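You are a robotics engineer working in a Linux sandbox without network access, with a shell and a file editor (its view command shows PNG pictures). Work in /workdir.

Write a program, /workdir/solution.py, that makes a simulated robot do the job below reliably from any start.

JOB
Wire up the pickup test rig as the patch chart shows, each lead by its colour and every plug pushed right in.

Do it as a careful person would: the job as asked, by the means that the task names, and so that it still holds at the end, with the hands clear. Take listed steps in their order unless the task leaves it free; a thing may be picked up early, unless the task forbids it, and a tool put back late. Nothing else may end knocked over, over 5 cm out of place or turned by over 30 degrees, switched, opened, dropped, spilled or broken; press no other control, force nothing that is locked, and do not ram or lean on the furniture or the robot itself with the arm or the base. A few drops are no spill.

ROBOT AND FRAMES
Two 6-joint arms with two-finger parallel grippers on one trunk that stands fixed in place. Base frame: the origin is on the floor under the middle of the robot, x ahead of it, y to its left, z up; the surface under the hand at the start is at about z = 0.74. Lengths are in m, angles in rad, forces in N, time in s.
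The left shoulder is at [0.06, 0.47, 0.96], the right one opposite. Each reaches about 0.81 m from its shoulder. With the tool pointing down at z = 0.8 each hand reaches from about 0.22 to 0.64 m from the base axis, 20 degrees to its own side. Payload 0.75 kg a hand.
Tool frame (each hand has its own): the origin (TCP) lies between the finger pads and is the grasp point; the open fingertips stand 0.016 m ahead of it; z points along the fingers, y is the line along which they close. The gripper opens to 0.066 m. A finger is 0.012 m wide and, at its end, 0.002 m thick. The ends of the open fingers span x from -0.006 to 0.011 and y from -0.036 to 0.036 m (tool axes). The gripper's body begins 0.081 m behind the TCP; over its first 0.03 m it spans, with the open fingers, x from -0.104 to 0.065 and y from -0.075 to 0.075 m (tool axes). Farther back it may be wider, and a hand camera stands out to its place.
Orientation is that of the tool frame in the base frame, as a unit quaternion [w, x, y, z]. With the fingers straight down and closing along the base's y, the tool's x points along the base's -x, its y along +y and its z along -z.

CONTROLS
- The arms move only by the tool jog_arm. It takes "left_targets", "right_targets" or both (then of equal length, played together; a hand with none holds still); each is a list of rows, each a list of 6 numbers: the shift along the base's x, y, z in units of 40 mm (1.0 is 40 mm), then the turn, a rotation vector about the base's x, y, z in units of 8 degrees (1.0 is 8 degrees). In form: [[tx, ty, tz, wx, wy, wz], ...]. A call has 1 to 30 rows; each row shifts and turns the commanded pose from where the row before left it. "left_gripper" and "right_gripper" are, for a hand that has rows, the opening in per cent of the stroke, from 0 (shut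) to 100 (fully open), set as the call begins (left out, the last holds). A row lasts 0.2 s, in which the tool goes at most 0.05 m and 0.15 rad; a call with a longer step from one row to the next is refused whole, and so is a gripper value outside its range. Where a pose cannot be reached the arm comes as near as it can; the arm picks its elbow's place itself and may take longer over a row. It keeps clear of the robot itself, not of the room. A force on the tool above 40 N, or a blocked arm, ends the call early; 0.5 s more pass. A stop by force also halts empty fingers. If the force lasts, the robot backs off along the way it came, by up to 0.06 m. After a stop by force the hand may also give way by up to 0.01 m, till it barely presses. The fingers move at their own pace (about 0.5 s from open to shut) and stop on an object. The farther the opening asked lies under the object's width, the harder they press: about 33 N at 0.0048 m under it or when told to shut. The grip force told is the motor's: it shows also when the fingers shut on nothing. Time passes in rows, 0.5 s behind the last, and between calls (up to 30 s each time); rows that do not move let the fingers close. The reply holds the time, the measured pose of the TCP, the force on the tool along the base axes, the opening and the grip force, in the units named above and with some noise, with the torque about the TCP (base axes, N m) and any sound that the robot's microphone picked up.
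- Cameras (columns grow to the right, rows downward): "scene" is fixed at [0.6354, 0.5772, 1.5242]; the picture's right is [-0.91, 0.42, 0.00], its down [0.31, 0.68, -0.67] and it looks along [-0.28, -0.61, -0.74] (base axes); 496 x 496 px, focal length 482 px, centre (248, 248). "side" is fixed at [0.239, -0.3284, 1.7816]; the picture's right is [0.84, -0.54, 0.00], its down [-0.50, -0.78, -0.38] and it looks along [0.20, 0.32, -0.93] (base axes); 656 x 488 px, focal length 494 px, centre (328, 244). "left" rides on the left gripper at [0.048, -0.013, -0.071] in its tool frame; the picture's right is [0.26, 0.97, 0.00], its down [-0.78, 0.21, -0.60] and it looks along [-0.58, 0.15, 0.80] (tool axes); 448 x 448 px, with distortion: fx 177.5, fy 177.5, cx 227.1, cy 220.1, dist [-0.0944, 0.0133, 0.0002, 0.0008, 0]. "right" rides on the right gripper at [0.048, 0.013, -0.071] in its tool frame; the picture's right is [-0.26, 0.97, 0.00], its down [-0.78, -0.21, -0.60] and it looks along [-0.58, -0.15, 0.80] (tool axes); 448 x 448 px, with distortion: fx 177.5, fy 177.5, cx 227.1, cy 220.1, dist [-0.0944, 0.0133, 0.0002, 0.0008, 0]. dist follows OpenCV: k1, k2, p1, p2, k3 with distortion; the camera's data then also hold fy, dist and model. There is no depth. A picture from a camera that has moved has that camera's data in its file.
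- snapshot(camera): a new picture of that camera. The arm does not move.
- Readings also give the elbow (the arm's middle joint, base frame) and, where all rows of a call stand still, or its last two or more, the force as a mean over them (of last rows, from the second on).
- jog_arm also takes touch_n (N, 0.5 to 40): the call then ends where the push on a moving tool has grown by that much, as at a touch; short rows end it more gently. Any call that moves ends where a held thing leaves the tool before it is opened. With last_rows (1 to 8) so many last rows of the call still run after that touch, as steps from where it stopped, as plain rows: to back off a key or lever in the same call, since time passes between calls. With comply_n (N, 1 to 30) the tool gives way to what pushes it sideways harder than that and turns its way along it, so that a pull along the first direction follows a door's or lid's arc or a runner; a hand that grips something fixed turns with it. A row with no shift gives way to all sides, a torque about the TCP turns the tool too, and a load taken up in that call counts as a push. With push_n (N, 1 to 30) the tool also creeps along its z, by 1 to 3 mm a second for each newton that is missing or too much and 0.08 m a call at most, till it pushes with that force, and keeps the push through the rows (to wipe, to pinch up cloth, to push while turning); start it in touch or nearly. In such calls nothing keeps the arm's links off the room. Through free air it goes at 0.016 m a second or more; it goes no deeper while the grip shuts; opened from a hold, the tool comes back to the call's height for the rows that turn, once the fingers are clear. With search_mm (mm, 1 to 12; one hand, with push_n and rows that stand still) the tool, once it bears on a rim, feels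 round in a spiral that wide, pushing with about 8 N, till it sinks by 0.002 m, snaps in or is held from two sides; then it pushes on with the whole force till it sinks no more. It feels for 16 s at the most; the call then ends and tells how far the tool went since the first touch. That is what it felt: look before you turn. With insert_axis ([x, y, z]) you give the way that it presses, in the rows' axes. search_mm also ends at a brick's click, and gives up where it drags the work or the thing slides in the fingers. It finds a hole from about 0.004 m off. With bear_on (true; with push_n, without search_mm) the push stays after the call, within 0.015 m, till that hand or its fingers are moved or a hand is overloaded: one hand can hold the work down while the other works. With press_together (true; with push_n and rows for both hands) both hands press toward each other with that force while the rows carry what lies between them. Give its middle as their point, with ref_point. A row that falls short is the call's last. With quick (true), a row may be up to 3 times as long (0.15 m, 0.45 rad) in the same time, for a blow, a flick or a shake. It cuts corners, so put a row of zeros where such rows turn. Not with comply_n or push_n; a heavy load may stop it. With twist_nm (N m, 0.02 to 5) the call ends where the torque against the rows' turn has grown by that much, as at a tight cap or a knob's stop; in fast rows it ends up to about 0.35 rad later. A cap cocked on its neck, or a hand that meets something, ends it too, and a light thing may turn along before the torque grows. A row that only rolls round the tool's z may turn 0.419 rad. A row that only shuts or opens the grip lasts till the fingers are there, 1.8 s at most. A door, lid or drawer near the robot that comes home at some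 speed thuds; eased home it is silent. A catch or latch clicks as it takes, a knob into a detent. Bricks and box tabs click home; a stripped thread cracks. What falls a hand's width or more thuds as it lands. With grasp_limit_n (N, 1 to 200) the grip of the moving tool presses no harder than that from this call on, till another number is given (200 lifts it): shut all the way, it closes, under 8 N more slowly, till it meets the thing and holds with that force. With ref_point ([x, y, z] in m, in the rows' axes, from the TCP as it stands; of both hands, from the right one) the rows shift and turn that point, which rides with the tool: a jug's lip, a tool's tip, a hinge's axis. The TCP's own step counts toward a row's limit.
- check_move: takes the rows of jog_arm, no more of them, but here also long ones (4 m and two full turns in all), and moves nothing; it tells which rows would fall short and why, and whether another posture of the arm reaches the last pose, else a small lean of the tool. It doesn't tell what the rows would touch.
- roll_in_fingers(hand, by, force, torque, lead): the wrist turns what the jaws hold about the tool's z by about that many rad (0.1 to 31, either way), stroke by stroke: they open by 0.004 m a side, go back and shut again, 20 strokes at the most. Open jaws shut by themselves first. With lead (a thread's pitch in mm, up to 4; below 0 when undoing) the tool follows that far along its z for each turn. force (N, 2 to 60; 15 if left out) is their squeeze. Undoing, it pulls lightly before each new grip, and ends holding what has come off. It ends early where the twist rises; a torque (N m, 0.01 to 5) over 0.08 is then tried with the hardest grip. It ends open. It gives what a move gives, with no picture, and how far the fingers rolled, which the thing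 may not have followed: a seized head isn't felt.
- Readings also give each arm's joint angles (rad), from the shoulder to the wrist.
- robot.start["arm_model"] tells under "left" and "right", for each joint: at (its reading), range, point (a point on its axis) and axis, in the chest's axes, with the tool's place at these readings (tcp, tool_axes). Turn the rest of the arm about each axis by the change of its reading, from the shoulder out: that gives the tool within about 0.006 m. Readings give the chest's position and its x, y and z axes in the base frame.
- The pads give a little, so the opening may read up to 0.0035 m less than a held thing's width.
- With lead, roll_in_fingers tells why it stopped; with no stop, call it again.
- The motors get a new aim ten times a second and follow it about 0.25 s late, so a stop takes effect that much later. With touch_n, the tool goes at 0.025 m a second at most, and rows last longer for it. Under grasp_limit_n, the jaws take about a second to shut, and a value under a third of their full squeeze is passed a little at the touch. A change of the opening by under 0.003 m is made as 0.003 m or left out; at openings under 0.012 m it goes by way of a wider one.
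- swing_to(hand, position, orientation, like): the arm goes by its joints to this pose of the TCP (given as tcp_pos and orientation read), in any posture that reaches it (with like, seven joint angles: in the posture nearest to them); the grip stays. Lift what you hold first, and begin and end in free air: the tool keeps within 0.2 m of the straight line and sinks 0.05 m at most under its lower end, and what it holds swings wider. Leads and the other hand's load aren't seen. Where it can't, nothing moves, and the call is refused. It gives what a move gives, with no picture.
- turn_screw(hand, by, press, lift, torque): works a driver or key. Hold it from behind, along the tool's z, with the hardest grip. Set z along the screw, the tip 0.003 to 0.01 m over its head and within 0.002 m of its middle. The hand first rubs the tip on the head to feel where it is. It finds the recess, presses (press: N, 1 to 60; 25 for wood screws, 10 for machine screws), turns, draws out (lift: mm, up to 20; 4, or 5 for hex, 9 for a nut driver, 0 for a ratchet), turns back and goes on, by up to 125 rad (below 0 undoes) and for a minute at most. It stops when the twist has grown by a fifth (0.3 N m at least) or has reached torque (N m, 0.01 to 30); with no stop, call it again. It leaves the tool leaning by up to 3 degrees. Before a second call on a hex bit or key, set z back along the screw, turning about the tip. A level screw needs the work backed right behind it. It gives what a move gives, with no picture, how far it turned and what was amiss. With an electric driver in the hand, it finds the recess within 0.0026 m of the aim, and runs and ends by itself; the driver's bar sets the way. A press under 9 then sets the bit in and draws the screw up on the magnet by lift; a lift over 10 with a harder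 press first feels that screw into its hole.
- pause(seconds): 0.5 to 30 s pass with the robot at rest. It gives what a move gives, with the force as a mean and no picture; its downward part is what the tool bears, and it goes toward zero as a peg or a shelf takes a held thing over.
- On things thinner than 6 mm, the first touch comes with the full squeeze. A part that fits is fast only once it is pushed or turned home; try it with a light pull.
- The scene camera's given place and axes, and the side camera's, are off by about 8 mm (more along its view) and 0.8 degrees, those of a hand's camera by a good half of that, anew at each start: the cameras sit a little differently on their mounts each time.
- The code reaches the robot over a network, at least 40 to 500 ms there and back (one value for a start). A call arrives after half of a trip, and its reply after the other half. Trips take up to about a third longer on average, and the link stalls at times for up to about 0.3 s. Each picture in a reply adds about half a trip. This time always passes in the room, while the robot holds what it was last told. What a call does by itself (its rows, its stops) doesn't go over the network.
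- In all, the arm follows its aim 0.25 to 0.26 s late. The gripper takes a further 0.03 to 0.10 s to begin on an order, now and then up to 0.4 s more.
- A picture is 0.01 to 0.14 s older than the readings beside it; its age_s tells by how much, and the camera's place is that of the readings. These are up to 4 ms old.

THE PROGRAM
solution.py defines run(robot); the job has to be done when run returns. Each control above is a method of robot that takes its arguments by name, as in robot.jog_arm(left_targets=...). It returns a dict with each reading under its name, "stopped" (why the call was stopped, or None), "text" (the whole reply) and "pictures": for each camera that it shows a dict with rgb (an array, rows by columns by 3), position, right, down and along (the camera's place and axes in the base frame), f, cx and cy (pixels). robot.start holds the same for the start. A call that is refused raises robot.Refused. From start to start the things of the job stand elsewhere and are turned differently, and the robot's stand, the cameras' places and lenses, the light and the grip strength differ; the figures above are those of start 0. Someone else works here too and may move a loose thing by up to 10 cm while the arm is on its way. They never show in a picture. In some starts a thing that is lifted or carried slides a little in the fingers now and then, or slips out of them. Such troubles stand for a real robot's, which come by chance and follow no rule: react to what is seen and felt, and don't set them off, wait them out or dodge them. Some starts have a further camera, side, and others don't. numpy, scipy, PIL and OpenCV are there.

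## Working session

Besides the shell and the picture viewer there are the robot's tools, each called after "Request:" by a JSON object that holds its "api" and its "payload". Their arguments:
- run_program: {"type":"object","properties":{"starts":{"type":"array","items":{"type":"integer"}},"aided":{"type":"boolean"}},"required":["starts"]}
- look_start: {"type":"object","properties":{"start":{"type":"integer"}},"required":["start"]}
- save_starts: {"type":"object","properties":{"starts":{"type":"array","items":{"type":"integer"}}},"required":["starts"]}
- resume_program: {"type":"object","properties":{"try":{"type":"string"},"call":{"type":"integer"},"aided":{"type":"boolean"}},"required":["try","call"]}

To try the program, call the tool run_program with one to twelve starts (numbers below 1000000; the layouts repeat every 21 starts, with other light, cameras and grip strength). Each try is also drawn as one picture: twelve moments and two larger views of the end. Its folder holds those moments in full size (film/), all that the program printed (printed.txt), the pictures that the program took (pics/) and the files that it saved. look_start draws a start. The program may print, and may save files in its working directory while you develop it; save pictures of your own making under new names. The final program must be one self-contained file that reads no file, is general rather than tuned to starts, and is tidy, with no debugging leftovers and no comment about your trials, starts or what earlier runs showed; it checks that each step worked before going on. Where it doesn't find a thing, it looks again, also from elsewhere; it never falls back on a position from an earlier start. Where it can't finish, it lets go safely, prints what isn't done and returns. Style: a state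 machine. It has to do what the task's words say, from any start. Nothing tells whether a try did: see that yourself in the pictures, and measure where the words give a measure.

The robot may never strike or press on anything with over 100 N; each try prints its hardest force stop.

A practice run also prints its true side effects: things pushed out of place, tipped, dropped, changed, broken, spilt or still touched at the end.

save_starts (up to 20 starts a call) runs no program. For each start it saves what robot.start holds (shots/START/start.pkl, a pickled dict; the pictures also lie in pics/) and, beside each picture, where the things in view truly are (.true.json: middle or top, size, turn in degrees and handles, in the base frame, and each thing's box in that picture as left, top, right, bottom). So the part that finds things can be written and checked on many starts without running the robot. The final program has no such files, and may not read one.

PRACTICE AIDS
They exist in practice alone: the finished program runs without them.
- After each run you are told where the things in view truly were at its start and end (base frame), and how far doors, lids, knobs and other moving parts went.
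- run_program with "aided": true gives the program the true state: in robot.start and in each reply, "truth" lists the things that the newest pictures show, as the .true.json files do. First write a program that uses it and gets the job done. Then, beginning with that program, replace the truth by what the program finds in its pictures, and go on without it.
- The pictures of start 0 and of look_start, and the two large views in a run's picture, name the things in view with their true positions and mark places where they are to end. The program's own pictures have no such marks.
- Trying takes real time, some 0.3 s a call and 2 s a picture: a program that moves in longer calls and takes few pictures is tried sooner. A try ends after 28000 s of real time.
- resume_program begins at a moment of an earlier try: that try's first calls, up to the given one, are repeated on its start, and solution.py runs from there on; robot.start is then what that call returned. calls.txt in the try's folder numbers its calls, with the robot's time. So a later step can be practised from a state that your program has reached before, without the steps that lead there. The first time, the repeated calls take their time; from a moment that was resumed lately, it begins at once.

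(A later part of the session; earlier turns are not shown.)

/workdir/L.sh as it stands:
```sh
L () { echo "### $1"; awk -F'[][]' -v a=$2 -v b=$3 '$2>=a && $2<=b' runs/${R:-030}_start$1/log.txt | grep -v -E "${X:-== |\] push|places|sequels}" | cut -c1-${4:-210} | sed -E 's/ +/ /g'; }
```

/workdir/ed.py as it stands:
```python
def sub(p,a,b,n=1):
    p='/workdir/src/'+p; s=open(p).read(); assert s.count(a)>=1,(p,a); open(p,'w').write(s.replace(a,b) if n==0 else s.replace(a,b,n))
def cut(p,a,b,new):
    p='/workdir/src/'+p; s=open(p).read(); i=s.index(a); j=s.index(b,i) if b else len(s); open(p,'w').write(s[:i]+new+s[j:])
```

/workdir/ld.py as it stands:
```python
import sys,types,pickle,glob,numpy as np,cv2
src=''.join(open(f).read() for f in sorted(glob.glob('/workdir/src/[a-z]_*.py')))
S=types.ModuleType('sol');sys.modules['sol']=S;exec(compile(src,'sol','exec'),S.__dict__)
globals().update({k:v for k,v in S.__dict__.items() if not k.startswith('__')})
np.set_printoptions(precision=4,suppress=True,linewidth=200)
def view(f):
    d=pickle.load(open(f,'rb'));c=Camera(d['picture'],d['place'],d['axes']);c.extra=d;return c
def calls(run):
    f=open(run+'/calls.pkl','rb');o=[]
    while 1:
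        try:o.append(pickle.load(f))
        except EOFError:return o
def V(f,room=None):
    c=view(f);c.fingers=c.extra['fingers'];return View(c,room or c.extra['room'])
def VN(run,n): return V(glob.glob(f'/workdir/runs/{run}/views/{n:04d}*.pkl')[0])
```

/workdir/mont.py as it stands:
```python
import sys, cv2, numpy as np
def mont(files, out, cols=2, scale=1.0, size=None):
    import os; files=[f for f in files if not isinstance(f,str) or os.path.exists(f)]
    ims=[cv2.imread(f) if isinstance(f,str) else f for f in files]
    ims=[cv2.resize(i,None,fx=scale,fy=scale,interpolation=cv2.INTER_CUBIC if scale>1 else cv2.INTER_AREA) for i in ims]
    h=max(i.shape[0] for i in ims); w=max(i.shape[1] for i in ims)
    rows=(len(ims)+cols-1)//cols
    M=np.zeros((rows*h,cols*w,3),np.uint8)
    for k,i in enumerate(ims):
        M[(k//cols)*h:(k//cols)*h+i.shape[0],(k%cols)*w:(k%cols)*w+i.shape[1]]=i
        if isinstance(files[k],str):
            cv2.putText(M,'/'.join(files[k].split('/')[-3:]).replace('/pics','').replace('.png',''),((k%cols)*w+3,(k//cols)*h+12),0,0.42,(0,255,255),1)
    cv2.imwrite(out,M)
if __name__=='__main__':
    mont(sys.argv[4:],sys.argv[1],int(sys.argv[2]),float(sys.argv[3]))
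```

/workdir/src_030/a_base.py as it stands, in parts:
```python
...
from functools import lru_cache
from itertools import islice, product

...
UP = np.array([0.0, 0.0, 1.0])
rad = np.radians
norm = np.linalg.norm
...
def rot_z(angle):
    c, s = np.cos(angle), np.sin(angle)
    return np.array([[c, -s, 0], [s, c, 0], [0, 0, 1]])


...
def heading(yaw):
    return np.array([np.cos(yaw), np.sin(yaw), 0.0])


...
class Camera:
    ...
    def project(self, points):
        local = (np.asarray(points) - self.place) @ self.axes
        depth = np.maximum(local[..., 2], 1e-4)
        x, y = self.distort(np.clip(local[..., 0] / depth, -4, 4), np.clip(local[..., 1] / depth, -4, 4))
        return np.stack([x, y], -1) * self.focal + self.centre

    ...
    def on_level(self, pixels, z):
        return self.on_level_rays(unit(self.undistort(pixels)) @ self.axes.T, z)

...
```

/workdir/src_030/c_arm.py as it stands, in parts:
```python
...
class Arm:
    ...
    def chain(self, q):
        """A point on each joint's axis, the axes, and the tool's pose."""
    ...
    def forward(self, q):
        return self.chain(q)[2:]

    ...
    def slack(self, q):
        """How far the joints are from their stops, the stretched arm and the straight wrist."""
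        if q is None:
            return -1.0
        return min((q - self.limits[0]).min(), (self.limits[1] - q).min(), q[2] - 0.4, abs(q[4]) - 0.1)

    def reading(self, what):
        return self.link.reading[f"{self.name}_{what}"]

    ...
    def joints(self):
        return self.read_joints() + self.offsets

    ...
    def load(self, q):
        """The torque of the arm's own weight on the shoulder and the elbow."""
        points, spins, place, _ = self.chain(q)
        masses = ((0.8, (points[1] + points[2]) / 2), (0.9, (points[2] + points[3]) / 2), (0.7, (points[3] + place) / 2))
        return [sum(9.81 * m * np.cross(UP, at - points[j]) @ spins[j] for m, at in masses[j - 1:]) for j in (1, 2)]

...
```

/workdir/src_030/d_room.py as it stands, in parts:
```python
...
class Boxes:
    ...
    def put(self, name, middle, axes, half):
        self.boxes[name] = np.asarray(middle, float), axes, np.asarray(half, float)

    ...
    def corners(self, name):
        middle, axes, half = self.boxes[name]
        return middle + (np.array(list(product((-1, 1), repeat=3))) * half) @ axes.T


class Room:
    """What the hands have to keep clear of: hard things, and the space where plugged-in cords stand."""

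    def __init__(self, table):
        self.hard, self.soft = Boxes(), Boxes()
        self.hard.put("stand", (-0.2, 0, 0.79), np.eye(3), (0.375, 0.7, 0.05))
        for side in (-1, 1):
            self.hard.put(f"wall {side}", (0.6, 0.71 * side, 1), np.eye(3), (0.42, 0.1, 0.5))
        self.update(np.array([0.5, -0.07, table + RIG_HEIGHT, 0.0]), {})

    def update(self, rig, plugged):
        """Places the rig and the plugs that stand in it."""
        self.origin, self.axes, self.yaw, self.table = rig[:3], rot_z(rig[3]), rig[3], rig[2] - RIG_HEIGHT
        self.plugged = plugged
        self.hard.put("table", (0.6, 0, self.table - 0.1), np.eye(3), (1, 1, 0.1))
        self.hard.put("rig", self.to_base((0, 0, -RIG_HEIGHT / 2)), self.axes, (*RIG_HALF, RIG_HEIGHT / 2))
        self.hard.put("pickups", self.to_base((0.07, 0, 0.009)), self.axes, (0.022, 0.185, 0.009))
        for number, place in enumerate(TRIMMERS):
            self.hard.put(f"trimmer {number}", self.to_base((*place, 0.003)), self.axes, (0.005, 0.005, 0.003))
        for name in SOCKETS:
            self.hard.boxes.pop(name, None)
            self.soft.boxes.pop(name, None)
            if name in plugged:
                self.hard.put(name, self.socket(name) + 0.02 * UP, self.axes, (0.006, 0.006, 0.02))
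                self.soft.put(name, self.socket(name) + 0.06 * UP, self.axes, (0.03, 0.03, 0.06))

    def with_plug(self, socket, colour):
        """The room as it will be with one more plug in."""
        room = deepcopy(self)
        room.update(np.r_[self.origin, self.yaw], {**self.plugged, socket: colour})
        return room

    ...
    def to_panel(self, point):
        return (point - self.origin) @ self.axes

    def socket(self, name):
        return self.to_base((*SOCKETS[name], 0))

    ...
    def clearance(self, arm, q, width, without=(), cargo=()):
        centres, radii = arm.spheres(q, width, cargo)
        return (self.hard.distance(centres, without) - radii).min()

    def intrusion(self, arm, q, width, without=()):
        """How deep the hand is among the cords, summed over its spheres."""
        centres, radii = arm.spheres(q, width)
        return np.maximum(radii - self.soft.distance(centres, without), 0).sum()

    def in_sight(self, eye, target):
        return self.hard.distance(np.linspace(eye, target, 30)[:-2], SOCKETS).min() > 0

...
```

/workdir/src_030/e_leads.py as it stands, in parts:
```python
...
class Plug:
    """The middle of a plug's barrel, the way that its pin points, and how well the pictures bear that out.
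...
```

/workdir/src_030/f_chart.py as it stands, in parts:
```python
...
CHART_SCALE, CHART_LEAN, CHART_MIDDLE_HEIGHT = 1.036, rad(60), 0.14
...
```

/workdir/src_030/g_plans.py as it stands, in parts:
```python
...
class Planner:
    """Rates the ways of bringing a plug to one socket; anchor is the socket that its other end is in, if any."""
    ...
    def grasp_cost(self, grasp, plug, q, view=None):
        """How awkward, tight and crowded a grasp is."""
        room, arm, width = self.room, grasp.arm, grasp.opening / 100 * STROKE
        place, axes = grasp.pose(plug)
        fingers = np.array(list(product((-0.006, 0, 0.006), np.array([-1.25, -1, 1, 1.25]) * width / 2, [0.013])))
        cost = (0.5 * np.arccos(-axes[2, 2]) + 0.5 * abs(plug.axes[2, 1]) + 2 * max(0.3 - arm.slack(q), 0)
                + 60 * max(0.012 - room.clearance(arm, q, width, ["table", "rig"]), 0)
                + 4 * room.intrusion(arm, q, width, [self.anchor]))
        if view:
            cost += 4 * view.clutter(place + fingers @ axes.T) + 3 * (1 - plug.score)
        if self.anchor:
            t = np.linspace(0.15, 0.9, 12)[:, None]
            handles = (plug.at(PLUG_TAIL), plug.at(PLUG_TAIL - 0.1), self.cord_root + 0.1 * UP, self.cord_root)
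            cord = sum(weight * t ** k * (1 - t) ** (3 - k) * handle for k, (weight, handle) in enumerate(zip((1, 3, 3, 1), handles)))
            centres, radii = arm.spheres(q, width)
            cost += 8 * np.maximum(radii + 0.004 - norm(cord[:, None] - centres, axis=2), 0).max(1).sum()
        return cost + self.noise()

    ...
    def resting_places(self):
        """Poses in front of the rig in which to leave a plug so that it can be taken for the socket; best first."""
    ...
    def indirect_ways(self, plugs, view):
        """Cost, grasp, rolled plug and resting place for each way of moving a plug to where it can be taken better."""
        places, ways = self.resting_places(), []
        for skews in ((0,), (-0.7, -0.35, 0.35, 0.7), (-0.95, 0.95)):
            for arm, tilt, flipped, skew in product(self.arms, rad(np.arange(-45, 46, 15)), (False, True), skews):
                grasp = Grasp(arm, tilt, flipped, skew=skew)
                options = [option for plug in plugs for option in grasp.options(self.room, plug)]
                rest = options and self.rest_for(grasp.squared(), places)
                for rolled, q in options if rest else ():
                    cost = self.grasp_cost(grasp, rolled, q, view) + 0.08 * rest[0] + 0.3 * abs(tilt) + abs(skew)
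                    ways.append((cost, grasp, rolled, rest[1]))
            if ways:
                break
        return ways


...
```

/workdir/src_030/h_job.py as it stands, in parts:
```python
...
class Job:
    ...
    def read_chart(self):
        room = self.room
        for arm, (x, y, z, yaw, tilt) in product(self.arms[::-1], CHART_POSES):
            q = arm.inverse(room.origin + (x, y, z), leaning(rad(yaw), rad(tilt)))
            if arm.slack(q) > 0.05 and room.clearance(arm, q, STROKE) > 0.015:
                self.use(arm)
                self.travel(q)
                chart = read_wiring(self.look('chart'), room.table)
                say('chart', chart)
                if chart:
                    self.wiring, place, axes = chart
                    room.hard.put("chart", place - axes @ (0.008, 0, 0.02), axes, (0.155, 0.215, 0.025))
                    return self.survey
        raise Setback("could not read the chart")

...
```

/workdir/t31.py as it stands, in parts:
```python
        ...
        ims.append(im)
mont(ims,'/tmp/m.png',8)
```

```bash
cd /workdir && cat > t33.py <<'E'
import re,glob,numpy as np
num=lambda s:[float(v) for v in re.findall(r'-?\d+\.?\d*(?:e-?\d+)?',s)]
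R=[]
for d in sorted(glob.glob('runs/030_start*')+glob.glob('runs/029_start*')+glob.glob('runs/028_start*')):
    cur=None
    for l in open(d+'/log.txt'):
        m=re.match(r'\[(\d+)\] (.*)',l)
        if not m: continue
        n,x=int(m[1]),m[2]
        if x.startswith('peck'): cur=dict(run=d[5:],n=n,p=[],land=num(x.split(' at ')[1])[:3])
        elif cur is None: continue
        elif x.startswith('push'): cur['p'].append(num(x.split(' at ')[1])[:3])
        elif x.startswith('PINERR'): cur['k']=len(cur['p'])
        elif x.startswith(('SNAP','STUCK','SETBACK')):
            if 'k' in cur: cur['end']=x[:24];R.append(cur)
            cur=None
print(len(R))
for r in R:
    p=np.array(r['p']);r['lat']=np.hypot(p[:,0],p[:,1]);r['rel']=np.hypot(*(p[:,:2]-r['land'][:2]).T)
for r in sorted(R,key=lambda r:-r['lat'][r['k']-1:].max())[:14]:
    print(r['run'],r['n'],r['end'],'land',r['land'][:2],'k',r['k'],' '.join(f'{a:.0f},{b:.0f},{c:.0f}' for a,b,c in r['p']))
print()
for r in sorted(R,key=lambda r:-r['rel'][:r['k']].max())[:10]:
    print(r['run'],r['n'],r['end'],'land',r['land'][:2],'k',r['k'],' '.join(f'{a:.0f},{b:.0f},{c:.0f}' for a,b,c in r['p']))
E
python3 t33.py; . L.sh;  X='== |places|sequels|guesses|cords|\] push' L 9 190 240 150
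```

```text
168
030_start3 237 STUCK MIDDLE attempt 1 land [4.9, 0.2] k 4 5,1,-1 2,0,-2 0,1,-4 -1,1,-7 -5,-0,-16 -0,-3,-16 6,-12,-16 -0,-7,-16 5,-14,-16 -1,-8,-16
029_start5 231 STUCK SWITCH 2 attempt 1 land [-3.9, 0.2] k 4 -4,0,-1 -5,-1,-2 -5,0,-3 -7,-0,-7 -7,-0,-7 -8,-10,-18
030_start15 167 SETBACK white stopped in land [-3.8, 0.2] k 2 -4,0,-0 -6,1,-5 -6,2,-6 -6,3,-7 -6,2,-8
030_start10 391 SNAP TONE OUT attempt 1 land [-1.0, 0.3] k 2 -1,-0,-5 -1,-0,-8 -1,-0,-9 -1,-1,-10 -2,-0,-10 -2,-1,-12 -7,-1,-20
030_start12 457 STUCK TONE OUT attempt 1 land [-0.7, 0.8] k 3 0,2,-2 -2,-0,-5 -2,-0,-8 -2,-0,-9 -2,-1,-10 -3,-1,-10 -3,-1,-12 -6,-1,-18
030_start12 70 STUCK NECK attempt 1 land [-2.0, -0.6] k 3 -2,-1,-2 -3,-0,-4 -3,-0,-6 -3,-0,-7 -3,0,-8 -4,0,-9 -4,0,-10 -4,0,-14 -6,0,-20
029_start4 443 STUCK VOLUME IN attempt  land [-0.6, 0.3] k 3 -1,-0,-4 -3,-1,-5 -4,-1,-6 -4,-1,-8 -4,-1,-8 -4,-1,-9 -5,-1,-10 -5,-1,-11 -5,-1,-12
030_start17 145 STUCK NECK attempt 1 land [-2.3, 1.1] k 6 -2,1,-2 -3,1,-4 -3,1,-4 -3,1,-5 -3,1,-5 -3,1,-5 -3,1,-6 -3,1,-6 -4,2,-6 -4,2,-7 -5,2,-8 -5,2,-9
030_start12 160 SETBACK white stopped in land [-0.9, 0.4] k 1 -2,1,-6 -5,2,-10 -4,2,-11 -4,2,-12 -5,2,-14
030_start12 535 SETBACK green stopped in land [-1.7, -0.1] k 3 -2,-1,-4 -4,-1,-6 -4,-1,-8 -4,-1,-8 -4,-2,-9 -4,-2,-10 -5,-2,-11
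030_start9 412 SETBACK blue stopped in  land [-0.6, -1.5] k 5 -1,-2,-2 -3,-2,-2 -3,-2,-3 -3,-1,-5 -2,-1,-8 -2,-1,-8 -2,-2,-9 -3,-1,-10 -3,-1,-11 -5,-2,-14
029_start11 146 STUCK MIDDLE attempt 1 land [-0.7, -1.0] k 2 -1,0,-5 -3,0,-6 -4,-0,-7 -4,-0,-9 -4,-1,-10 -4,-1,-10 -5,-0,-11 -5,-0,-12
029_start1 140 STUCK SWITCH 1 attempt 1 land [-1.1, -0.7] k 3 -1,-0,-3 -4,0,-4 -4,1,-7 -4,1,-8 -4,1,-8 -5,2,-8 -5,1,-9 -5,1,-10 -5,1,-11
030_start11 419 SETBACK green stopped in land [-3.0, 0.4] k 4 -3,1,-1 -5,0,-4 -4,-0,-4 -4,-0,-6 -4,-0,-7 -4,-1,-7 -4,-1,-8 -4,-1,-9 -5,-1,-10

030_start12 422 SNAP METER attempt 2 land [6.5, -0.4] k 6 8,0,-8 9,0,-9 9,-0,-9 7,0,-9 7,-0,-10 0,0,-16 2,0,-17 2,-0,-18 0,-0,-22
030_start9 193 STUCK SWITCH 2 attempt 1 land [3.8, 2.2] k 6 5,1,-5 5,2,-5 4,1,-6 3,1,-6 2,1,-8 -2,-0,-20
030_start3 237 STUCK MIDDLE attempt 1 land [4.9, 0.2] k 4 5,1,-1 2,0,-2 0,1,-4 -1,1,-7 -5,-0,-16 -0,-3,-16 6,-12,-16 -0,-7,-16 5,-14,-16 -1,-8,-16
030_start16 393 STUCK METER attempt 1 land [4.5, 0.5] k 5 4,0,-2 2,-0,-3 1,-1,-4 1,-0,-5 -0,-0,-7 -1,-0,-7 -1,-1,-8 -2,-1,-8 -2,-1,-8 -2,-1,-9 -2,-1,-10
030_start16 107 SNAP NECK attempt 1 land [5.5, -0.3] k 6 6,-0,-2 7,1,-4 7,1,-5 6,1,-6 6,1,-6 1,1,-10 1,0,-10 2,2,-10 2,2,-11 2,2,-15
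029_start1 140 STUCK SWITCH 1 attempt 1 land [-1.1, -0.7] k 3 -1,-0,-3 -4,0,-4 -4,1,-7 -4,1,-8 -4,1,-8 -5,2,-8 -5,1,-9 -5,1,-10 -5,1,-11
029_start8 251 STUCK BRIDGE attempt 1 land [0.1, 0.8] k 4 -0,0,-2 -3,0,-3 -3,-0,-5 -2,-0,-7 -2,-0,-8 -2,-0,-8 -2,-1,-9 -2,-1,-9 -2,-1,-10 -2,-1,-11
029_start4 443 STUCK VOLUME IN attempt  land [-0.6, 0.3] k 3 -1,-0,-4 -3,-1,-5 -4,-1,-6 -4,-1,-8 -4,-1,-8 -4,-1,-9 -5,-1,-10 -5,-1,-11 -5,-1,-12
030_start6 261 STUCK BRIDGE attempt 1 land [0.6, -0.5] k 4 0,-0,-1 -2,-1,-3 -2,-1,-5 -2,-1,-7 -2,-1,-8 -2,-1,-9 -2,-2,-9 -2,-2,-10 -2,-2,-11 -2,-2,-12
029_start11 391 STUCK SWITCH OUT attempt land [-0.2, 0.5] k 3 -1,-0,-2 -3,0,-4 -3,0,-7 -3,-0,-7 -3,-1,-8 -4,-1,-8 -4,-1,-8 -5,-1,-9 -5,-1,-10
### 9
[193] peck [2.6 1.5 0. ] 17 miss [-0.2 0.2 0.7] at [ 3.8 2.2 -4.8] toppled 5.5
[199] PINERR right [0.9 1. 0. ] drift -5.9 learnt [0.6 0. 0.1] pecks 11
[200] STUCK SWITCH 2 attempt 1
[203] standing 0.5
[206] standing 0
[209] REGRIP right 75 0.0
[209] SETBACK white the plug is not in its socket
[215] plugs ['<[-39.6 110.3 5.8] yaw 19 dip 1.2 s 0.93>'] ['<[-39.6 110.1 5.2] yaw 18 dip -0.3 s 0.93>']
[215] plan 20 2.64 <[-39.6 110.1 5.2] yaw 18 dip -0.3 s 0.93> right tilt 42 z [ 0.6335 0.2277 -0.7395] rest None
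[217] measure <[-40.1 109.7 6.2] yaw 17 dip -0.7 s 0.93> <[-40.1 109.8 5.3] yaw 18 dip -0.4 s 0.93> shift [-0.6 0.1 -0.1] base [np.float64(0.52)]
[222] width 0.0102 32.4 passes 2 miss [-0.5 -0.5 0.7]
[223] inhand 0.44 [10.5 1.3 -0. ] 0.0102
[224] way 0.74 yaw 75 [ 0.71 0.91 1.11 0.89 0.59 -1.25]
[224] landing [-160. 96. -42.]
[229] hole [ 0.9 0.1 -0.2]
[229] inhand 0.03 [-0.1 -1.9 -0. ] 0.0102
[233] peck [0. 0. 0.] 2 miss [0.1 0.6 0.1] at [ 1.2 -1.3 -0.6] toppled 0.0
[237] peck [-1.7 -0. 0. ] 4 miss [ 0. -0.7 -0.3] at [-0.4 -0.7 -0.8] toppled 0.0
[239] PINERR right [-0.4 -1.1 0. ] drift 0.1 learnt [ 0.3 -0.3 0. ] pecks 2
```

```bash
cd /workdir && cat > t34.py <<'E'
from ld import *
import re,sys
from mont import mont
S.say=lambda *a:None
R=[]
for d in sorted(glob.glob('runs/030_start*')):
    sock=None
    for l in open(d+'/log.txt'):
        m=re.match(r'\[(\d+)\] (.*)',l)
        if not m: continue
        n,x=int(m[1]),m[2]
        if x.startswith('=='):
            mm=re.match(r'== \w+ (\w+) (.*) (left|right) t',x);col,sock=mm[1],mm[2]
        if x.startswith('standing'): R.append((d[5:],n,col,sock,x.split()[1]))
pickle.dump(R,open('/tmp/st.pkl','wb'))
ims=[]
for run,n,col,sock,g in R:
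    if col!='white' : continue
    v=VN(run,n);c=v.camera
    px=c.project(v.room.socket(sock)+0.012*UP).round().astype(int)
    im=cv2.resize(c.rgb[px[1]-35:px[1]+35,px[0]-24:px[0]+24,::-1],None,fx=3,fy=3,interpolation=cv2.INTER_CUBIC)[::-1,::-1].copy()
    cv2.putText(im,f"{run[9:]}.{n} {sock[-2:]} {g}",(2,12),0,0.45,(0,255,255),1);ims.append(im)
mont(ims,'/tmp/m.png',11)
E
python3 t34.py
```

```text
(no output)
```

View /tmp/m.png

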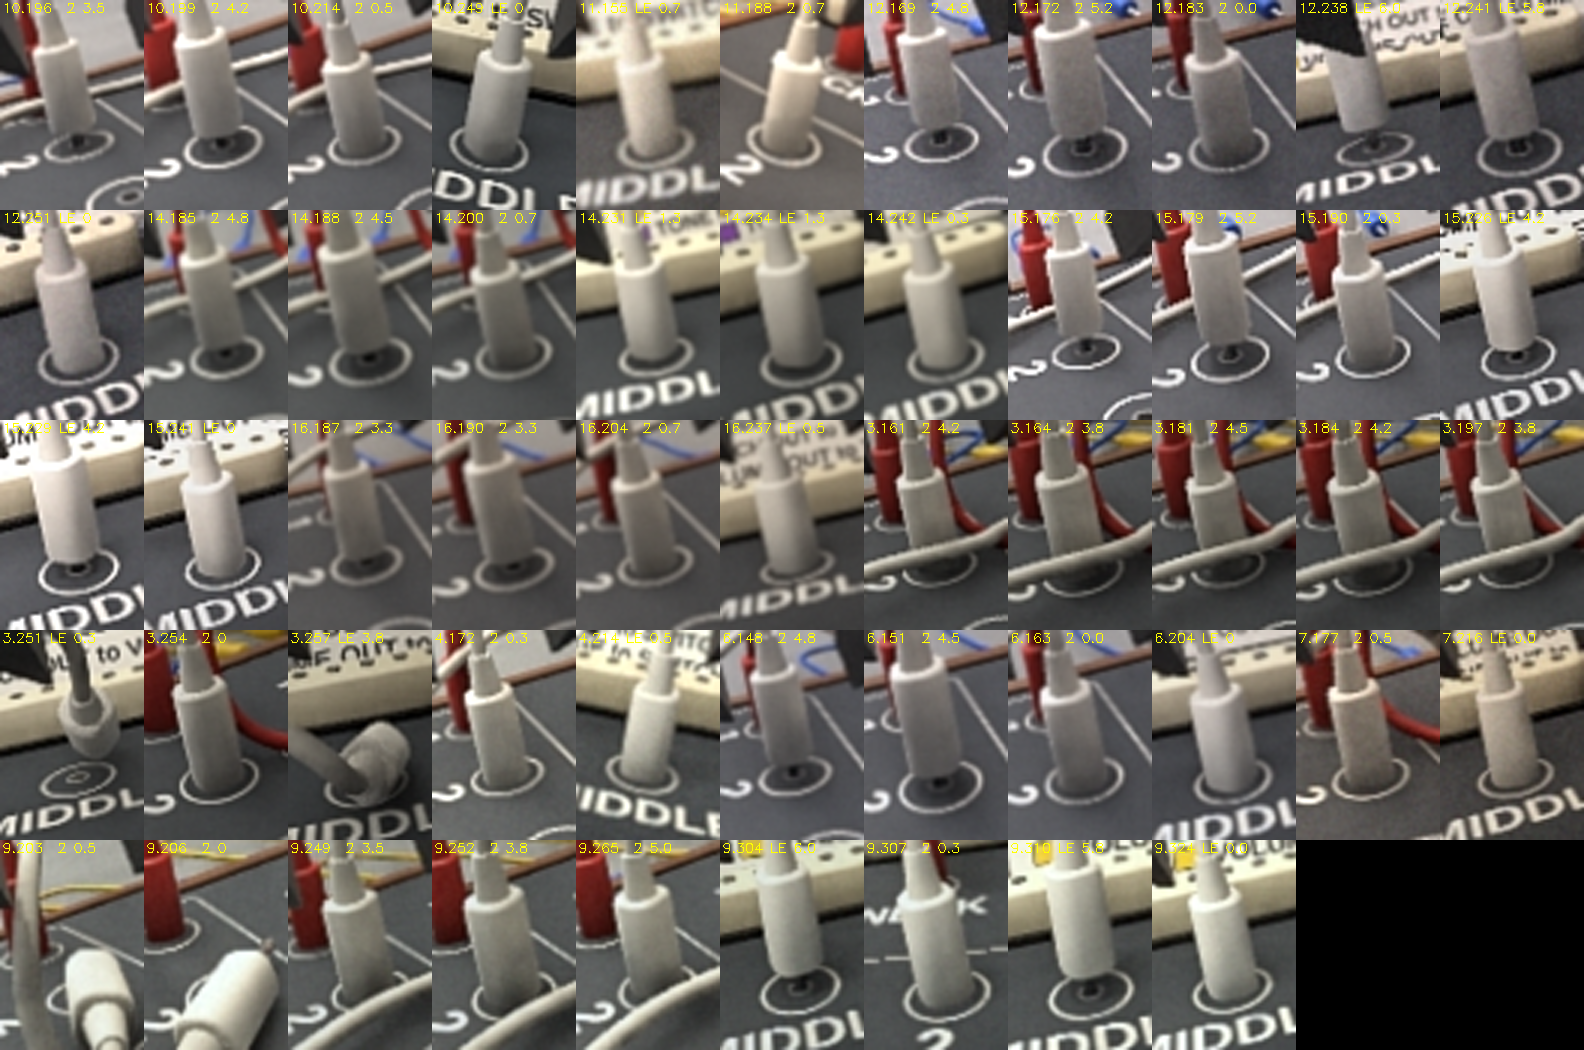

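```bash
cd /workdir && cat src/f_chart.py ed.py; cat t21.py | head -30; python3 - <<'E'
import sys;sys.path.insert(0,'.')
from ld import *
v=VN('030_start17',179)
m,a,h=v.room.hard.boxes['chart'];print(v.room.to_panel(m),a.T@v.room.axes,np.round(v.room.to_panel(v.room.hard.corners('chart'))*1000))
for n,px in ((179,[(590-448,532-448),(708-448,624-448),(645-448,487-448)]),(181,[(1085-896,514-448),(1133-896,654-448),(1100-896,578-448)]),(44,[(94,510-448),(236,528-448)])):
    v=VN('030_start17',n);print(np.round(v.room.to_panel(v.camera.on_level(np.array(px),v.room.table))*1000))
E
```

```text
# ---------------------------------------------------------------- the chart
# It shows the panel a little enlarged on a leaning board, with a dot of the lead's colour on each socket.

CHART_SCALE, CHART_LEAN, CHART_MIDDLE_HEIGHT = 1.036, rad(60), 0.14
CHART_DOTS = CHART_SCALE * np.array([(*place, 0) for place in SOCKETS.values()])


def coloured_dots(view):
    """The colours and the pixels of the round coloured spots in a view."""
    colours, pixels = [], []
    for colour in HUES:
        image = cv2.GaussianBlur(view.colour_map(colour), (0, 0), 1.6)
        peaks = np.argwhere((image == cv2.dilate(image, np.ones((7, 7), np.uint8))) & (image > 0.4))
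        colours += [colour] * len(peaks)
        pixels += list(peaks[:, ::-1])
    return colours, np.array(pixels, float).reshape(-1, 2)


def read_wiring(view, table):
    """Each lead's two sockets and the chart's place and axes, or None where the view does not show them all."""
    camera = view.camera
    colours, pixels = coloured_dots(view)
    if len(pixels) < 2 * len(HUES):
        return None
    marks = np.ones(camera.rgb.shape[:2], np.uint8)
    marks[tuple(pixels.astype(int).T[::-1])] = 0
    nearness = np.exp(-(cv2.distanceTransform(marks, cv2.DIST_L2, 5) / 5) ** 2)
    places = plane_grid(0.55, 0.95, -0.45, 0.35, table + CHART_MIDDLE_HEIGHT, 0.006).reshape(-1, 1, 3)
    guesses = []
    for yaw in rad(np.arange(-40, 41, 4)):
        axes = rot_z(yaw) @ rot_y(-CHART_LEAN)
        scores = camera.sample(places + CHART_DOTS @ axes.T, nearness).sum(1)
        guesses.append((scores.max(), places[scores.argmax(), 0], axes))
    _, place, axes = max(guesses, key=lambda guess: guess[0])

    def offsets(change):
        dots = camera.project(place + change[:3] + CHART_DOTS @ (rot(change[3:]) @ axes).T)
        return dots[:, None] - pixels

    def nearest(change):
        every = offsets(change)
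        return every[np.arange(len(every)), norm(every, axis=2).argmin(1)].ravel()

    change = robust_fit(nearest, np.zeros(6), np.zeros(6), [0.02] * 3 + [0.1] * 3, (4, 3, 2, 2, 1.5, 1.5))[0]
    wiring = {}
    for name, distances in zip(SOCKETS, norm(offsets(change), axis=2)):
        wiring.setdefault(colours[distances.argmin()] if distances.min() < 3 else "white", []).append(name)
    if len(wiring) != len(HUES) + 1 or any(len(names) != 2 for names in wiring.values()):
        return None
    return wiring, place + change[:3], rot(change[3:]) @ axes


def sub(p,a,b,n=1):
    p='/workdir/src/'+p; s=open(p).read(); assert s.count(a)>=1,(p,a); open(p,'w').write(s.replace(a,b) if n==0 else s.replace(a,b,n))
def cut(p,a,b,new):
    p='/workdir/src/'+p; s=open(p).read(); i=s.index(a); j=s.index(b,i) if b else len(s); open(p,'w').write(s[:i]+new+s[j:])
from ld import *
import json,time,re
S.say=lambda *a:None
l,job,st=pickle.load(open(sorted(glob.glob('runs/029_start4/ck/*'),key=lambda f:int(f.split('/')[-1][:-4]))[-1],'rb'))
for s in (2,4,11,6,10,13,16,20):
    d=[t for f in glob.glob(f'shots/{s}/pics/*scene.true.json') for t in json.load(open(f))['things'] if t['name']=='yellow plug']
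    plugs=[Plug(np.array(t['centre'])+(0,0,job.room.table-0.74),-heading(rad(t['yaw'])),0.9) for t in d]
    t0=time.time();P=Planner(job.room,job.arms,'TONE IN',None,lambda:0);W=P.indirect_ways(plugs,None)
    if not W: print(s,'none');continue
    c,g,p,r=min(W,key=lambda w:w[0]);print(s,len(W),round(c,2),g.arm.name,round(np.degrees(g.tilt)),g.flipped,g.skew,p.middle,round(np.degrees(np.arcsin(p.axes[2,1]))),job.room.to_panel(r.middle),round(np.degrees(r.yaw)),round(time.time()-t0,1))
t0=time.time();P=Planner(job.room,job.arms,'TONE IN','VOLUME OUT',lambda:0)
for r in P.resting_places()[:4]:print(job.room.to_panel(r.middle),round(np.degrees(r.yaw-job.room.yaw)),round(np.degrees(r.dip)),round(P.effort(r),1))
print(time.time()-t0)
[0.2115 0.0483 0.0844] [[ 0.4863  0.0142  0.8737]
 [-0.0215  0.9998 -0.0042]
 [-0.8735 -0.0168  0.4865]] [[ 163. -168.  -62.]
 [ 119. -169.  -38.]
 [ 153.  261.  -64.]
 [ 110.  261.  -40.]
 [ 313. -164.  209.]
 [ 270. -165.  233.]
 [ 304.  266.  207.]
 [ 260.  265.  231.]]
[[307. 263. -42.]
 [115. 256. -42.]
 [306. 163. -42.]]
[[307. 261. -42.]
 [116. 254. -42.]
 [209. 266. -42.]]
[[308. 262. -42.]
 [114. 254. -42.]]
```

```bash
cd /workdir && cat > p1.py <<'E'
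from ed import *
sub('d_room.py','''class Room:
    """What''','''LOOP_REACH = 0.125


class Room:
    """What''')
sub('d_room.py','''        self.plugged = plugged
''','''        self.plugged = plugged
        self.loops = [(self.socket(a) + self.socket(b)) / 2 + 0.034 * UP
                      for a, b in combinations(plugged, 2) if plugged[a] == plugged[b]]
''')
sub('a_base.py','import islice, product','import combinations, islice, product')
sub('d_room.py','''    def in_sight(''','''    def snag(self, arm, q):
        """How far the hand's camera or motor, which can hook a cord, is within or under the reach of a plugged lead's loop."""
        place, axes = arm.forward(q)
        hooks = place + np.array([(0.054, 0.013 * arm.side, -0.079), (-0.1, 0, -0.111)]) @ axes.T
        return max([LOOP_REACH - norm(np.maximum(hook - loop, (-1, -1, 0))) for hook, loop in product(hooks, self.loops)] + [0])

    def in_sight(''')
sub('d_room.py','''    def with_plug(''','''    def add_chart(self, place, axes):
        """The chart's leaning board, and the upright leg behind it."""
        yaw = np.arctan2(axes[1, 0], axes[0, 0])
        self.hard.put("chart", place - axes @ (0.008, 0, 0.02), axes, (0.155, 0.215, 0.025))
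        self.hard.put("chart leg", place + 0.105 * heading(yaw), rot_z(yaw), (0.02, 0.215, CHART_MIDDLE_HEIGHT))

    def with_plug(''')
sub('h_job.py','''                    self.wiring, place, axes = chart
                    room.hard.put("chart", place - axes @ (0.008, 0, 0.02), axes, (0.155, 0.215, 0.025))
''','''                    self.wiring, *pose = chart
                    room.add_chart(*pose)
''')
E
python3 p1.py; cat > t35.py <<'E'
from ld import *
import re
S.say=lambda *a:None
for d in sorted(glob.glob('runs/030_start*')+glob.glob('runs/029_start*')):
    o=[]
    for l in open(d+'/log.txt'):
        m=re.match(r'\[(\d+)\] == (carry|lay_down) (\w+)',l)
        if not m: continue
        try: lk,job,_=pickle.load(open(f'{d}/ck/{m[1]}.pkl','rb'))
        except: continue
        room=job.room;room.update(job.calibration.rig,job.plugged)
        q=job.grasp.joints(room,job.plug,-0.01)
        if q and (s:=room.snag(job.arm,q[0]))>0: o.append(f"{m[1]}:{m[3]}{'2' if job.planner.anchor else ''} t{np.degrees(job.grasp.tilt):.0f} {s*1000:.0f}")
    print(d[5:],o[:6])
E
python3 t35.py
```

```text
Traceback (most recent call last):
  File "/workdir/t35.py", line 12, in <module>
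    q=job.grasp.joints(room,job.plug,-0.01)
  File "sol", line 1195, in joints
  File "sol", line 1190, in pose
AttributeError: 'Grasp' object has no attribute 'skew'
```

```bash
cd /workdir && sed -i "s/+glob.glob('runs\/029_start\*')//" t35.py && python3 t35.py
```

```text
030_start10 ['232:white2 t42 48', '298:blue2 t32 40', '451:green2 t42 54', '593:yellow2 t27 67']
030_start11 ['236:blue2 t32 44', '400:green2 t37 40', '483:yellow t42 8', '516:yellow2 t42 43', '534:yellow2 t-15 28', '554:yellow2 t22 60']
030_start12 ['217:white2 t32 2', '300:blue2 t32 41', '526:green2 t42 50', '639:yellow2 t42 50']
030_start14 ['214:white2 t42 38', '306:blue2 t42 60', '446:green t0 2', '522:green2 t42 36', '620:yellow2 t42 50']
030_start15 ['206:white2 t42 53', '289:blue2 t42 57', '440:green2 t37 44', '527:yellow2 t42 22']
030_start16 ['222:white2 t37 36', '290:blue2 t32 35', '291:blue2 t32 35', '310:blue2 t37 50', '577:yellow2 t42 46']
030_start17 ['271:blue2 t42 48', '401:green t0 7', '456:green2 t37 20', '540:yellow2 t37 51']
030_start3 ['212:white2 t37 39', '415:blue2 t32 53', '587:green2 t42 62', '686:yellow2 t42 39']
030_start4 ['191:white2 t42 44', '262:blue2 t32 22', '263:blue2 t32 22', '439:green2 t37 57', '541:yellow2 t42 29']
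030_start6 ['178:white2 t42 31', '255:blue2 t37 41', '422:green2 t42 43', '507:yellow2 t37 54']
030_start7 ['193:white2 t42 51', '262:blue2 t42 41', '433:green2 t37 52', '525:yellow2 t42 55']
030_start9 ['224:white t42 10', '284:white2 t42 39', '407:blue2 t37 31', '586:green2 t37 54', '686:yellow2 t42 36']
```

```bash
cd /workdir && cat > t36.py <<'E'
from ld import *
S.say=lambda *a:None
lk,job,_=pickle.load(open('runs/030_start10/ck/491.pkl','rb'))
room=job.room;room.update(job.calibration.rig,job.plugged);arm=job.arm
print(job.grasp.flipped,job.grasp.skew,room.origin,room.yaw)
C={n:(k,r) for n,_,k,r in calls('runs/030_start10')}
for n in (490,491,492,493,494,495,497,505,515):
    lk.reading.update(C[n][1]);q=arm.joints;pts,_,p,a=arm.chain(q)
    f=lambda x:np.round(room.to_panel(x)*1000)
    print(n,'tcp',f(p),'cam',f(p+a@(0.054,-0.013,-0.079)),'motor',f(p+a@(-0.1,0,-0.111)),'bar',f(p+a@(0,0.075,-0.083)),f(p+a@(0,-0.075,-0.083)),'wrist',f(pts[3]))
print(np.round(np.array(C[492][0]['left_targets'])[:10],2))
E
python3 t36.py; ls runs/030_start10/film; cat rigview.py | head -20
```

```text
False 0.0 [ 0.5237 -0.0556  0.7843] -0.013846512391931026
490 tcp [100. 276. -22.] cam [ 38. 216.  21.] motor [126. 296. 124.] bar [ 23. 314.  50.] [111. 192.  51.] wrist [ 20. 220. 152.]
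491 tcp [ 99. 278.   6.] cam [ 37. 217.  49.] motor [128. 297. 151.] bar [ 23. 315.  79.] [110. 193.  78.] wrist [ 22. 221. 181.]
492 tcp [ 79. 252.  67.] cam [  6. 223. 123.] motor [141. 240. 203.] bar [ 46. 312. 155.] [ 63. 164. 135.] wrist [ 19. 220. 255.]
493 tcp [ 69. 243.  81.] cam [ -2. 213. 139.] motor [135. 231. 214.] bar [ 39. 303. 170.] [ 56. 155. 149.] wrist [ 16. 209. 270.]
494 tcp [ 63. 239.  77.] cam [ -8. 215. 137.] motor [133. 220. 208.] bar [ 41. 300. 168.] [ 44. 152. 144.] wrist [ 14. 207. 268.]
495 tcp [ 58. 234.  96.] cam [-12. 208. 157.] motor [130. 215. 225.] bar [ 37. 294. 187.] [ 42. 146. 163.] wrist [ 13. 201. 287.]
497 tcp [ 48. 225. 101.] cam [-20. 205. 167.] motor [126. 197. 225.] bar [ 39. 285. 195.] [ 27. 138. 169.] wrist [ 12. 192. 295.]
505 tcp [ 32. 213. 218.] cam [-34. 241. 282.] motor [ 79. 151. 345.] bar [ 61. 272. 308.] [-35. 159. 289.] wrist [-14. 219. 412.]
515 tcp [ 48. 201. 223.] cam [-14. 242. 284.] motor [ 76. 132. 353.] bar [ 84. 254. 315.] [-32. 162. 290.] wrist [ -6. 219. 414.]
[[-0.09  0.06  0.47  0.21  0.3  -0.52]
 [-0.03  0.02  0.57  0.14  0.21 -0.54]
 [-0.03  0.02  0.57  0.13  0.18 -0.55]
 [ 0.03 -0.02  0.67  0.07  0.08 -0.56]
 [-0.03  0.02  0.57  0.12  0.13 -0.58]
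 [-0.03  0.02  0.56  0.11  0.1  -0.59]
 [-0.03  0.02  0.56  0.11  0.07 -0.6 ]
 [-0.03  0.02  0.56  0.11  0.03 -0.62]
 [-0.04  0.02  0.56  0.11 -0.   -0.63]
 [-0.04  0.02  0.56  0.12 -0.04 -0.64]]
00_0s.png
01_78s.png
02_136s.png
03_245s.png
04_362s.png
05_515s.png
06_609s.png
07_732s.png
08_874s.png
09_1089s.png
10_1207s.png
11_1286s.png
# rigview.py out cols scale run:call ...  scene crop round the rig
import sys,glob,json,cv2,numpy as np
from ld import *
def rigcrop(run,n,s,half=62):
    fs=[f for f in sorted(glob.glob(f'runs/{run}/views/*scene*.png')) if int(f.split('/')[-1][:4])>=n] or sorted(glob.glob(f'runs/{run}/views/*scene*.png'))[-1:]
    f=fs[0];j=json.load(open(f'runs/{run}/pics/000_scene.json'));a=cv2.imread(f)
    room=pickle.load(open(sorted(glob.glob(f'runs/{run}/views/*.pkl'))[-1],'rb'))['room']
    j['rgb']=a;c=Camera(j);x,y=c.project(room.origin+(-0.03,0,0.03)).astype(int)
    a=cv2.getRectSubPix(a,(2*half+30,2*half+30),(int(x),int(y)));a=cv2.resize(a,None,fx=s,fy=s,interpolation=cv2.INTER_CUBIC);a=(255*(a/255.)**0.7).astype(np.uint8)
    cv2.putText(a,run[9:]+' '+f.split('/')[-1][:-4],(2,12),0,0.45,(0,255,255),1);return a
if __name__=='__main__':
    cols=int(sys.argv[2]);ims=[rigcrop(x.split(':')[0],int(x.split(':')[1]),float(sys.argv[3])) for x in sys.argv[4:]]
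    ims+=[ims[0]*0]*(-len(ims)%cols);cv2.imwrite(sys.argv[1],np.vstack([np.hstack(ims[i:i+cols]) for i in range(0,len(ims),cols)]))
```

```bash
cd /workdir && cat > t35.py <<'E'
from ld import *
import re
S.say=lambda *a:None
for d in sorted(glob.glob('runs/030_start*')):
    o=[]
    for f in sorted(glob.glob(d+'/views/*before.pkl')):
        c=view(f);room=c.extra['room'];room.update(np.r_[room.origin,room.yaw],room.plugged);p,a=c.extra['pose'];p=p+0.03*a[:,2]-0.005*UP
        hooks=p+np.array([(0.054,0,-0.079),(-0.1,0,-0.111)])@a.T
        s=[max([0.125-norm(np.maximum(h-l,(-1,-1,0))) for l in room.loops]+[0])*1000 for h in hooks]
        if max(s)>0:o.append(f"{f.split('/')[-1][1:8]} {s[0]:.0f}/{s[1]:.0f}")
    print(d[5:],o)
E
python3 t35.py
```

```text
030_start10 ['224_whi 0/49', '291_blu 0/44', '444_gre 0/58', '485_yel 44/0', '586_yel 0/71']
030_start11 ['230_blu 0/49', '393_gre 0/48', '476_yel 13/0', '510_yel 0/50', '528_yel 18/0', '547_yel 0/63']
030_start12 ['192_whi 0/2', '210_whi 0/4', '292_blu 0/46', '520_gre 0/59', '633_yel 0/57']
030_start14 ['207_whi 0/41', '300_blu 0/64', '441_gre 13/0', '516_gre 0/35', '613_yel 0/56']
030_start15 ['199_whi 0/48', '283_blu 0/63', '433_gre 0/52', '520_yel 0/31']
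030_start16 ['214_whi 0/49', '284_blu 0/37', '304_blu 0/56', '473_gre 0/5', '485_gre 0/17', '570_yel 0/53']
030_start17 ['265_blu 0/54', '395_gre 13/0', '449_gre 0/23', '534_yel 0/62']
030_start3 ['206_whi 0/33', '284_whi 5/0', '310_whi 0/7', '408_blu 0/52', '581_gre 0/67', '614_yel 2/0', '679_yel 0/38']
030_start4 ['185_whi 0/53', '256_blu 0/25', '433_gre 0/62', '535_yel 0/35']
030_start6 ['172_whi 0/44', '249_blu 0/42', '416_gre 0/47', '445_yel 6/0', '500_yel 0/60']
030_start7 ['186_whi 0/56', '256_blu 0/46', '427_gre 0/59', '519_yel 0/63']
030_start9 ['217_whi 20/0', '274_whi 0/39', '400_blu 0/42', '580_gre 0/61', '680_yel 0/39']
```

```bash
cd /workdir && cat > p2.py <<'E'
from ed import *
cut('d_room.py','        return max([LOOP_REACH','    def in_sight(','''        offsets = [np.maximum((hook - loop) * (1, 1, 2), (-1, -1, 0)) for hook, loop in product(hooks, self.loops)]
        return max(LOOP_REACH - min(map(norm, offsets), default=1), 0)

''')
sub('g_plans.py','''                + 4 * room.intrusion(arm, q, width, [self.anchor]))''','''                + 4 * room.intrusion(arm, q, width, [self.anchor]) + 50 * room.snag(arm, q))''')
sub('g_plans.py','''        places, ways = self.resting_places(), []
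''','''        places, ways, snags = self.resting_places(), [], [1]
''')
sub('g_plans.py','''                    ways.append((cost, grasp, rolled, rest[1]))
            if ways:''','''                    ways.append((cost, grasp, rolled, rest[1]))
                    snags.append(self.room.snag(arm, q))
            if min(snags) < 0.015:''')
E
python3 p2.py; cat > t37.py <<'E'
from ld import *
import json,time
S.say=lambda *a:None
def T(run,ck,colour,sock,plugged,s):
    l,job,st=pickle.load(open(f'runs/{run}/ck/{ck}.pkl','rb'))
    room=job.room;room.update(job.calibration.rig,{k:v for k,v in job.plugged.items() if v in plugged})
    d=[t for f in glob.glob(f'shots/{s}/pics/*scene.true.json') for t in json.load(open(f))['things'] if t['name']==colour+' plug']
    plugs=[Plug(np.array(t['centre'])+(0,0,room.table-0.74),-heading(rad(t['yaw']))*(1 if colour!='green' else -1),0.9) for t in d]
    t0=time.time();P=Planner(room,job.arms,sock,None,lambda:0);W=P.indirect_ways(plugs,None)
    print(run,[np.round(room.to_panel(p.middle)*1000) for p in plugs],np.degrees(plugs[0].yaw),len(W),round(time.time()-t0,1))
    for c,g,p,r in sorted(W,key=lambda w:w[0])[:4]:
        q=g.joints(room,p)[0]
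        print('  ',round(c,2),g.arm.name,round(np.degrees(g.tilt)),g.flipped,g.skew,p.middle,'roll',round(np.degrees(np.arcsin(p.axes[2,1]))),'snag',round(room.snag(g.arm,q)*1000),'slack',round(g.arm.slack(q),2),'clear',round(room.clearance(g.arm,q,0.025,['table'])*1000))
T('030_start10',478,'yellow','TONE IN',['red','white','blue','green','purple'],10)
T('030_start16',467,'green','SWITCH OUT',['red','white','blue'],16)
T('030_start16',467,'green','SWITCH OUT',[],16)
E
ls runs/030_start16/ck | tr '\n' ' '; python3 t37.py
```

```text
122.pkl 136.pkl 137.pkl 153.pkl 166.pkl 170.pkl 188.pkl 205.pkl 222.pkl 223.pkl 238.pkl 253.pkl 257.pkl 275.pkl 290.pkl 291.pkl 295.pkl 310.pkl 311.pkl 330.pkl 342.pkl 346.pkl 35.pkl 37.pkl 409.pkl 422.pkl 434.pkl 435.pkl 454.pkl 46.pkl 467.pkl 479.pkl 492.pkl 498.pkl 504.pkl 510.pkl 522.pkl 529.pkl 545.pkl 549.pkl 562.pkl 577.pkl 578.pkl 59.pkl 594.pkl 600.pkl 606.pkl 612.pkl 618.pkl 624.pkl 63.pkl 630.pkl 636.pkl 642.pkl 648.pkl 654.pkl 030_start10 [array([ 99., 280., -36.]), array([133., 257., -36.])] -125.00000000000001 11 1.1
   1.98 left -15 True 0.7 [0.627  0.223  0.7483] roll 0 snag 15 slack 0.15 clear 25
   2.31 left -15 False 0.7 [0.627  0.223  0.7483] roll 0 snag 22 slack 0.15 clear 25
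   2.56 left -30 True 0.7 [0.627  0.223  0.7483] roll 0 snag 27 slack 0.27 clear 14
   2.61 left 30 False -0.7 [0.627  0.223  0.7483] roll 0 snag 0 slack 0.12 clear 75
030_start16 [array([ 140., -117.,  -36.]), array([ 179., -108.,  -36.])] 101.0 4 1.7
   2.22 right 30 False 0.95 [ 0.669  -0.184   0.7466] roll 0 snag 0 slack 0.11 clear 4
   2.24 right 45 False 0.95 [ 0.669  -0.184   0.7466] roll -15 snag 0 slack 0.08 clear 5
   2.41 right 30 True 0.95 [ 0.669  -0.184   0.7466] roll 0 snag 0 slack 0.11 clear 1
   2.53 right 45 True 0.95 [ 0.669  -0.184   0.7466] roll -15 snag 0 slack 0.08 clear 4
030_start16 [array([ 140., -117.,  -36.]), array([ 179., -108.,  -36.])] 101.0 4 1.6
   2.22 right 30 False 0.95 [ 0.669  -0.184   0.7466] roll 0 snag 0 slack 0.11 clear 4
   2.24 right 45 False 0.95 [ 0.669  -0.184   0.7466] roll -15 snag 0 slack 0.08 clear 5
   2.41 right 30 True 0.95 [ 0.669  -0.184   0.7466] roll 0 snag 0 slack 0.11 clear 1
   2.53 right 45 True 0.95 [ 0.669  -0.184   0.7466] roll -15 snag 0 slack 0.08 clear 4
```

```bash
cd /workdir && d=runs/030_start16/views; python3 mont.py /tmp/m.png 3 1 shots/16/pics/000_scene.png $d/0469*.png $d/0473*.png; python3 - <<'E'
import sys;sys.path.insert(0,'.')
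from ld import *
for n,name,k,r in calls('runs/030_start16'):
    if 473<=n<=477 or 485<=n<=491: print(n,r['right_tcp_pos'],r['right_force'],r['right_gripper_width'],r.get('heard'),k.get('right_gripper'))
E
```

```text
Traceback (most recent call last):
  File "<stdin>", line 4, in <module>
KeyError: 'right_tcp_pos'
```

```bash
cd /workdir && python3 - <<'E'
import sys;sys.path.insert(0,'.')
from ld import *
for n,name,k,r in calls('runs/030_start16'):
    if name=='jog_arm' and (473<=n<=477 or 485<=n<=491): print(n,r['right_tcp_pos'],r['right_force'],r['right_gripper_width'],r.get('heard'),k.get('right_gripper'),len(k['right_targets']))
E
```

```text
474 [0.6577, -0.2101, 0.7911] [-15.1, -4.2, 1.7] 0.0458 None 68.4 1
475 [0.6657, -0.2021, 0.7663] [-15.2, -4.7, 3.4] 0.0458 None None 7
476 [0.6665, -0.1987, 0.7617] [-14.5, -4.7, 5.8] 0.0458 None None 4
477 [0.6711, -0.1988, 0.7679] [-6.7, -2.7, 6.3] 0.0 None 0 4
486 [0.6528, -0.1985, 0.7956] [-13.6, -3.6, 3.4] 0.0461 None 68.4 1
487 [0.6645, -0.1885, 0.7654] [4.2, 1.2, 1.4] 0.0461 None None 7
488 [0.6612, -0.1893, 0.7668] [-8.9, -3.2, 3.3] 0.0461 None None 7
489 [0.6622, -0.1853, 0.7615] [-13.4, -5.5, 4.0] 0.0461 None None 4
490 [0.6648, -0.1849, 0.7653] [0.8, 0.4, 1.3] 0.0101 None 0 4
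491 [0.6647, -0.1849, 0.7652] [1.0, 0.0, -0.3] 0.0252 None 38 4
```

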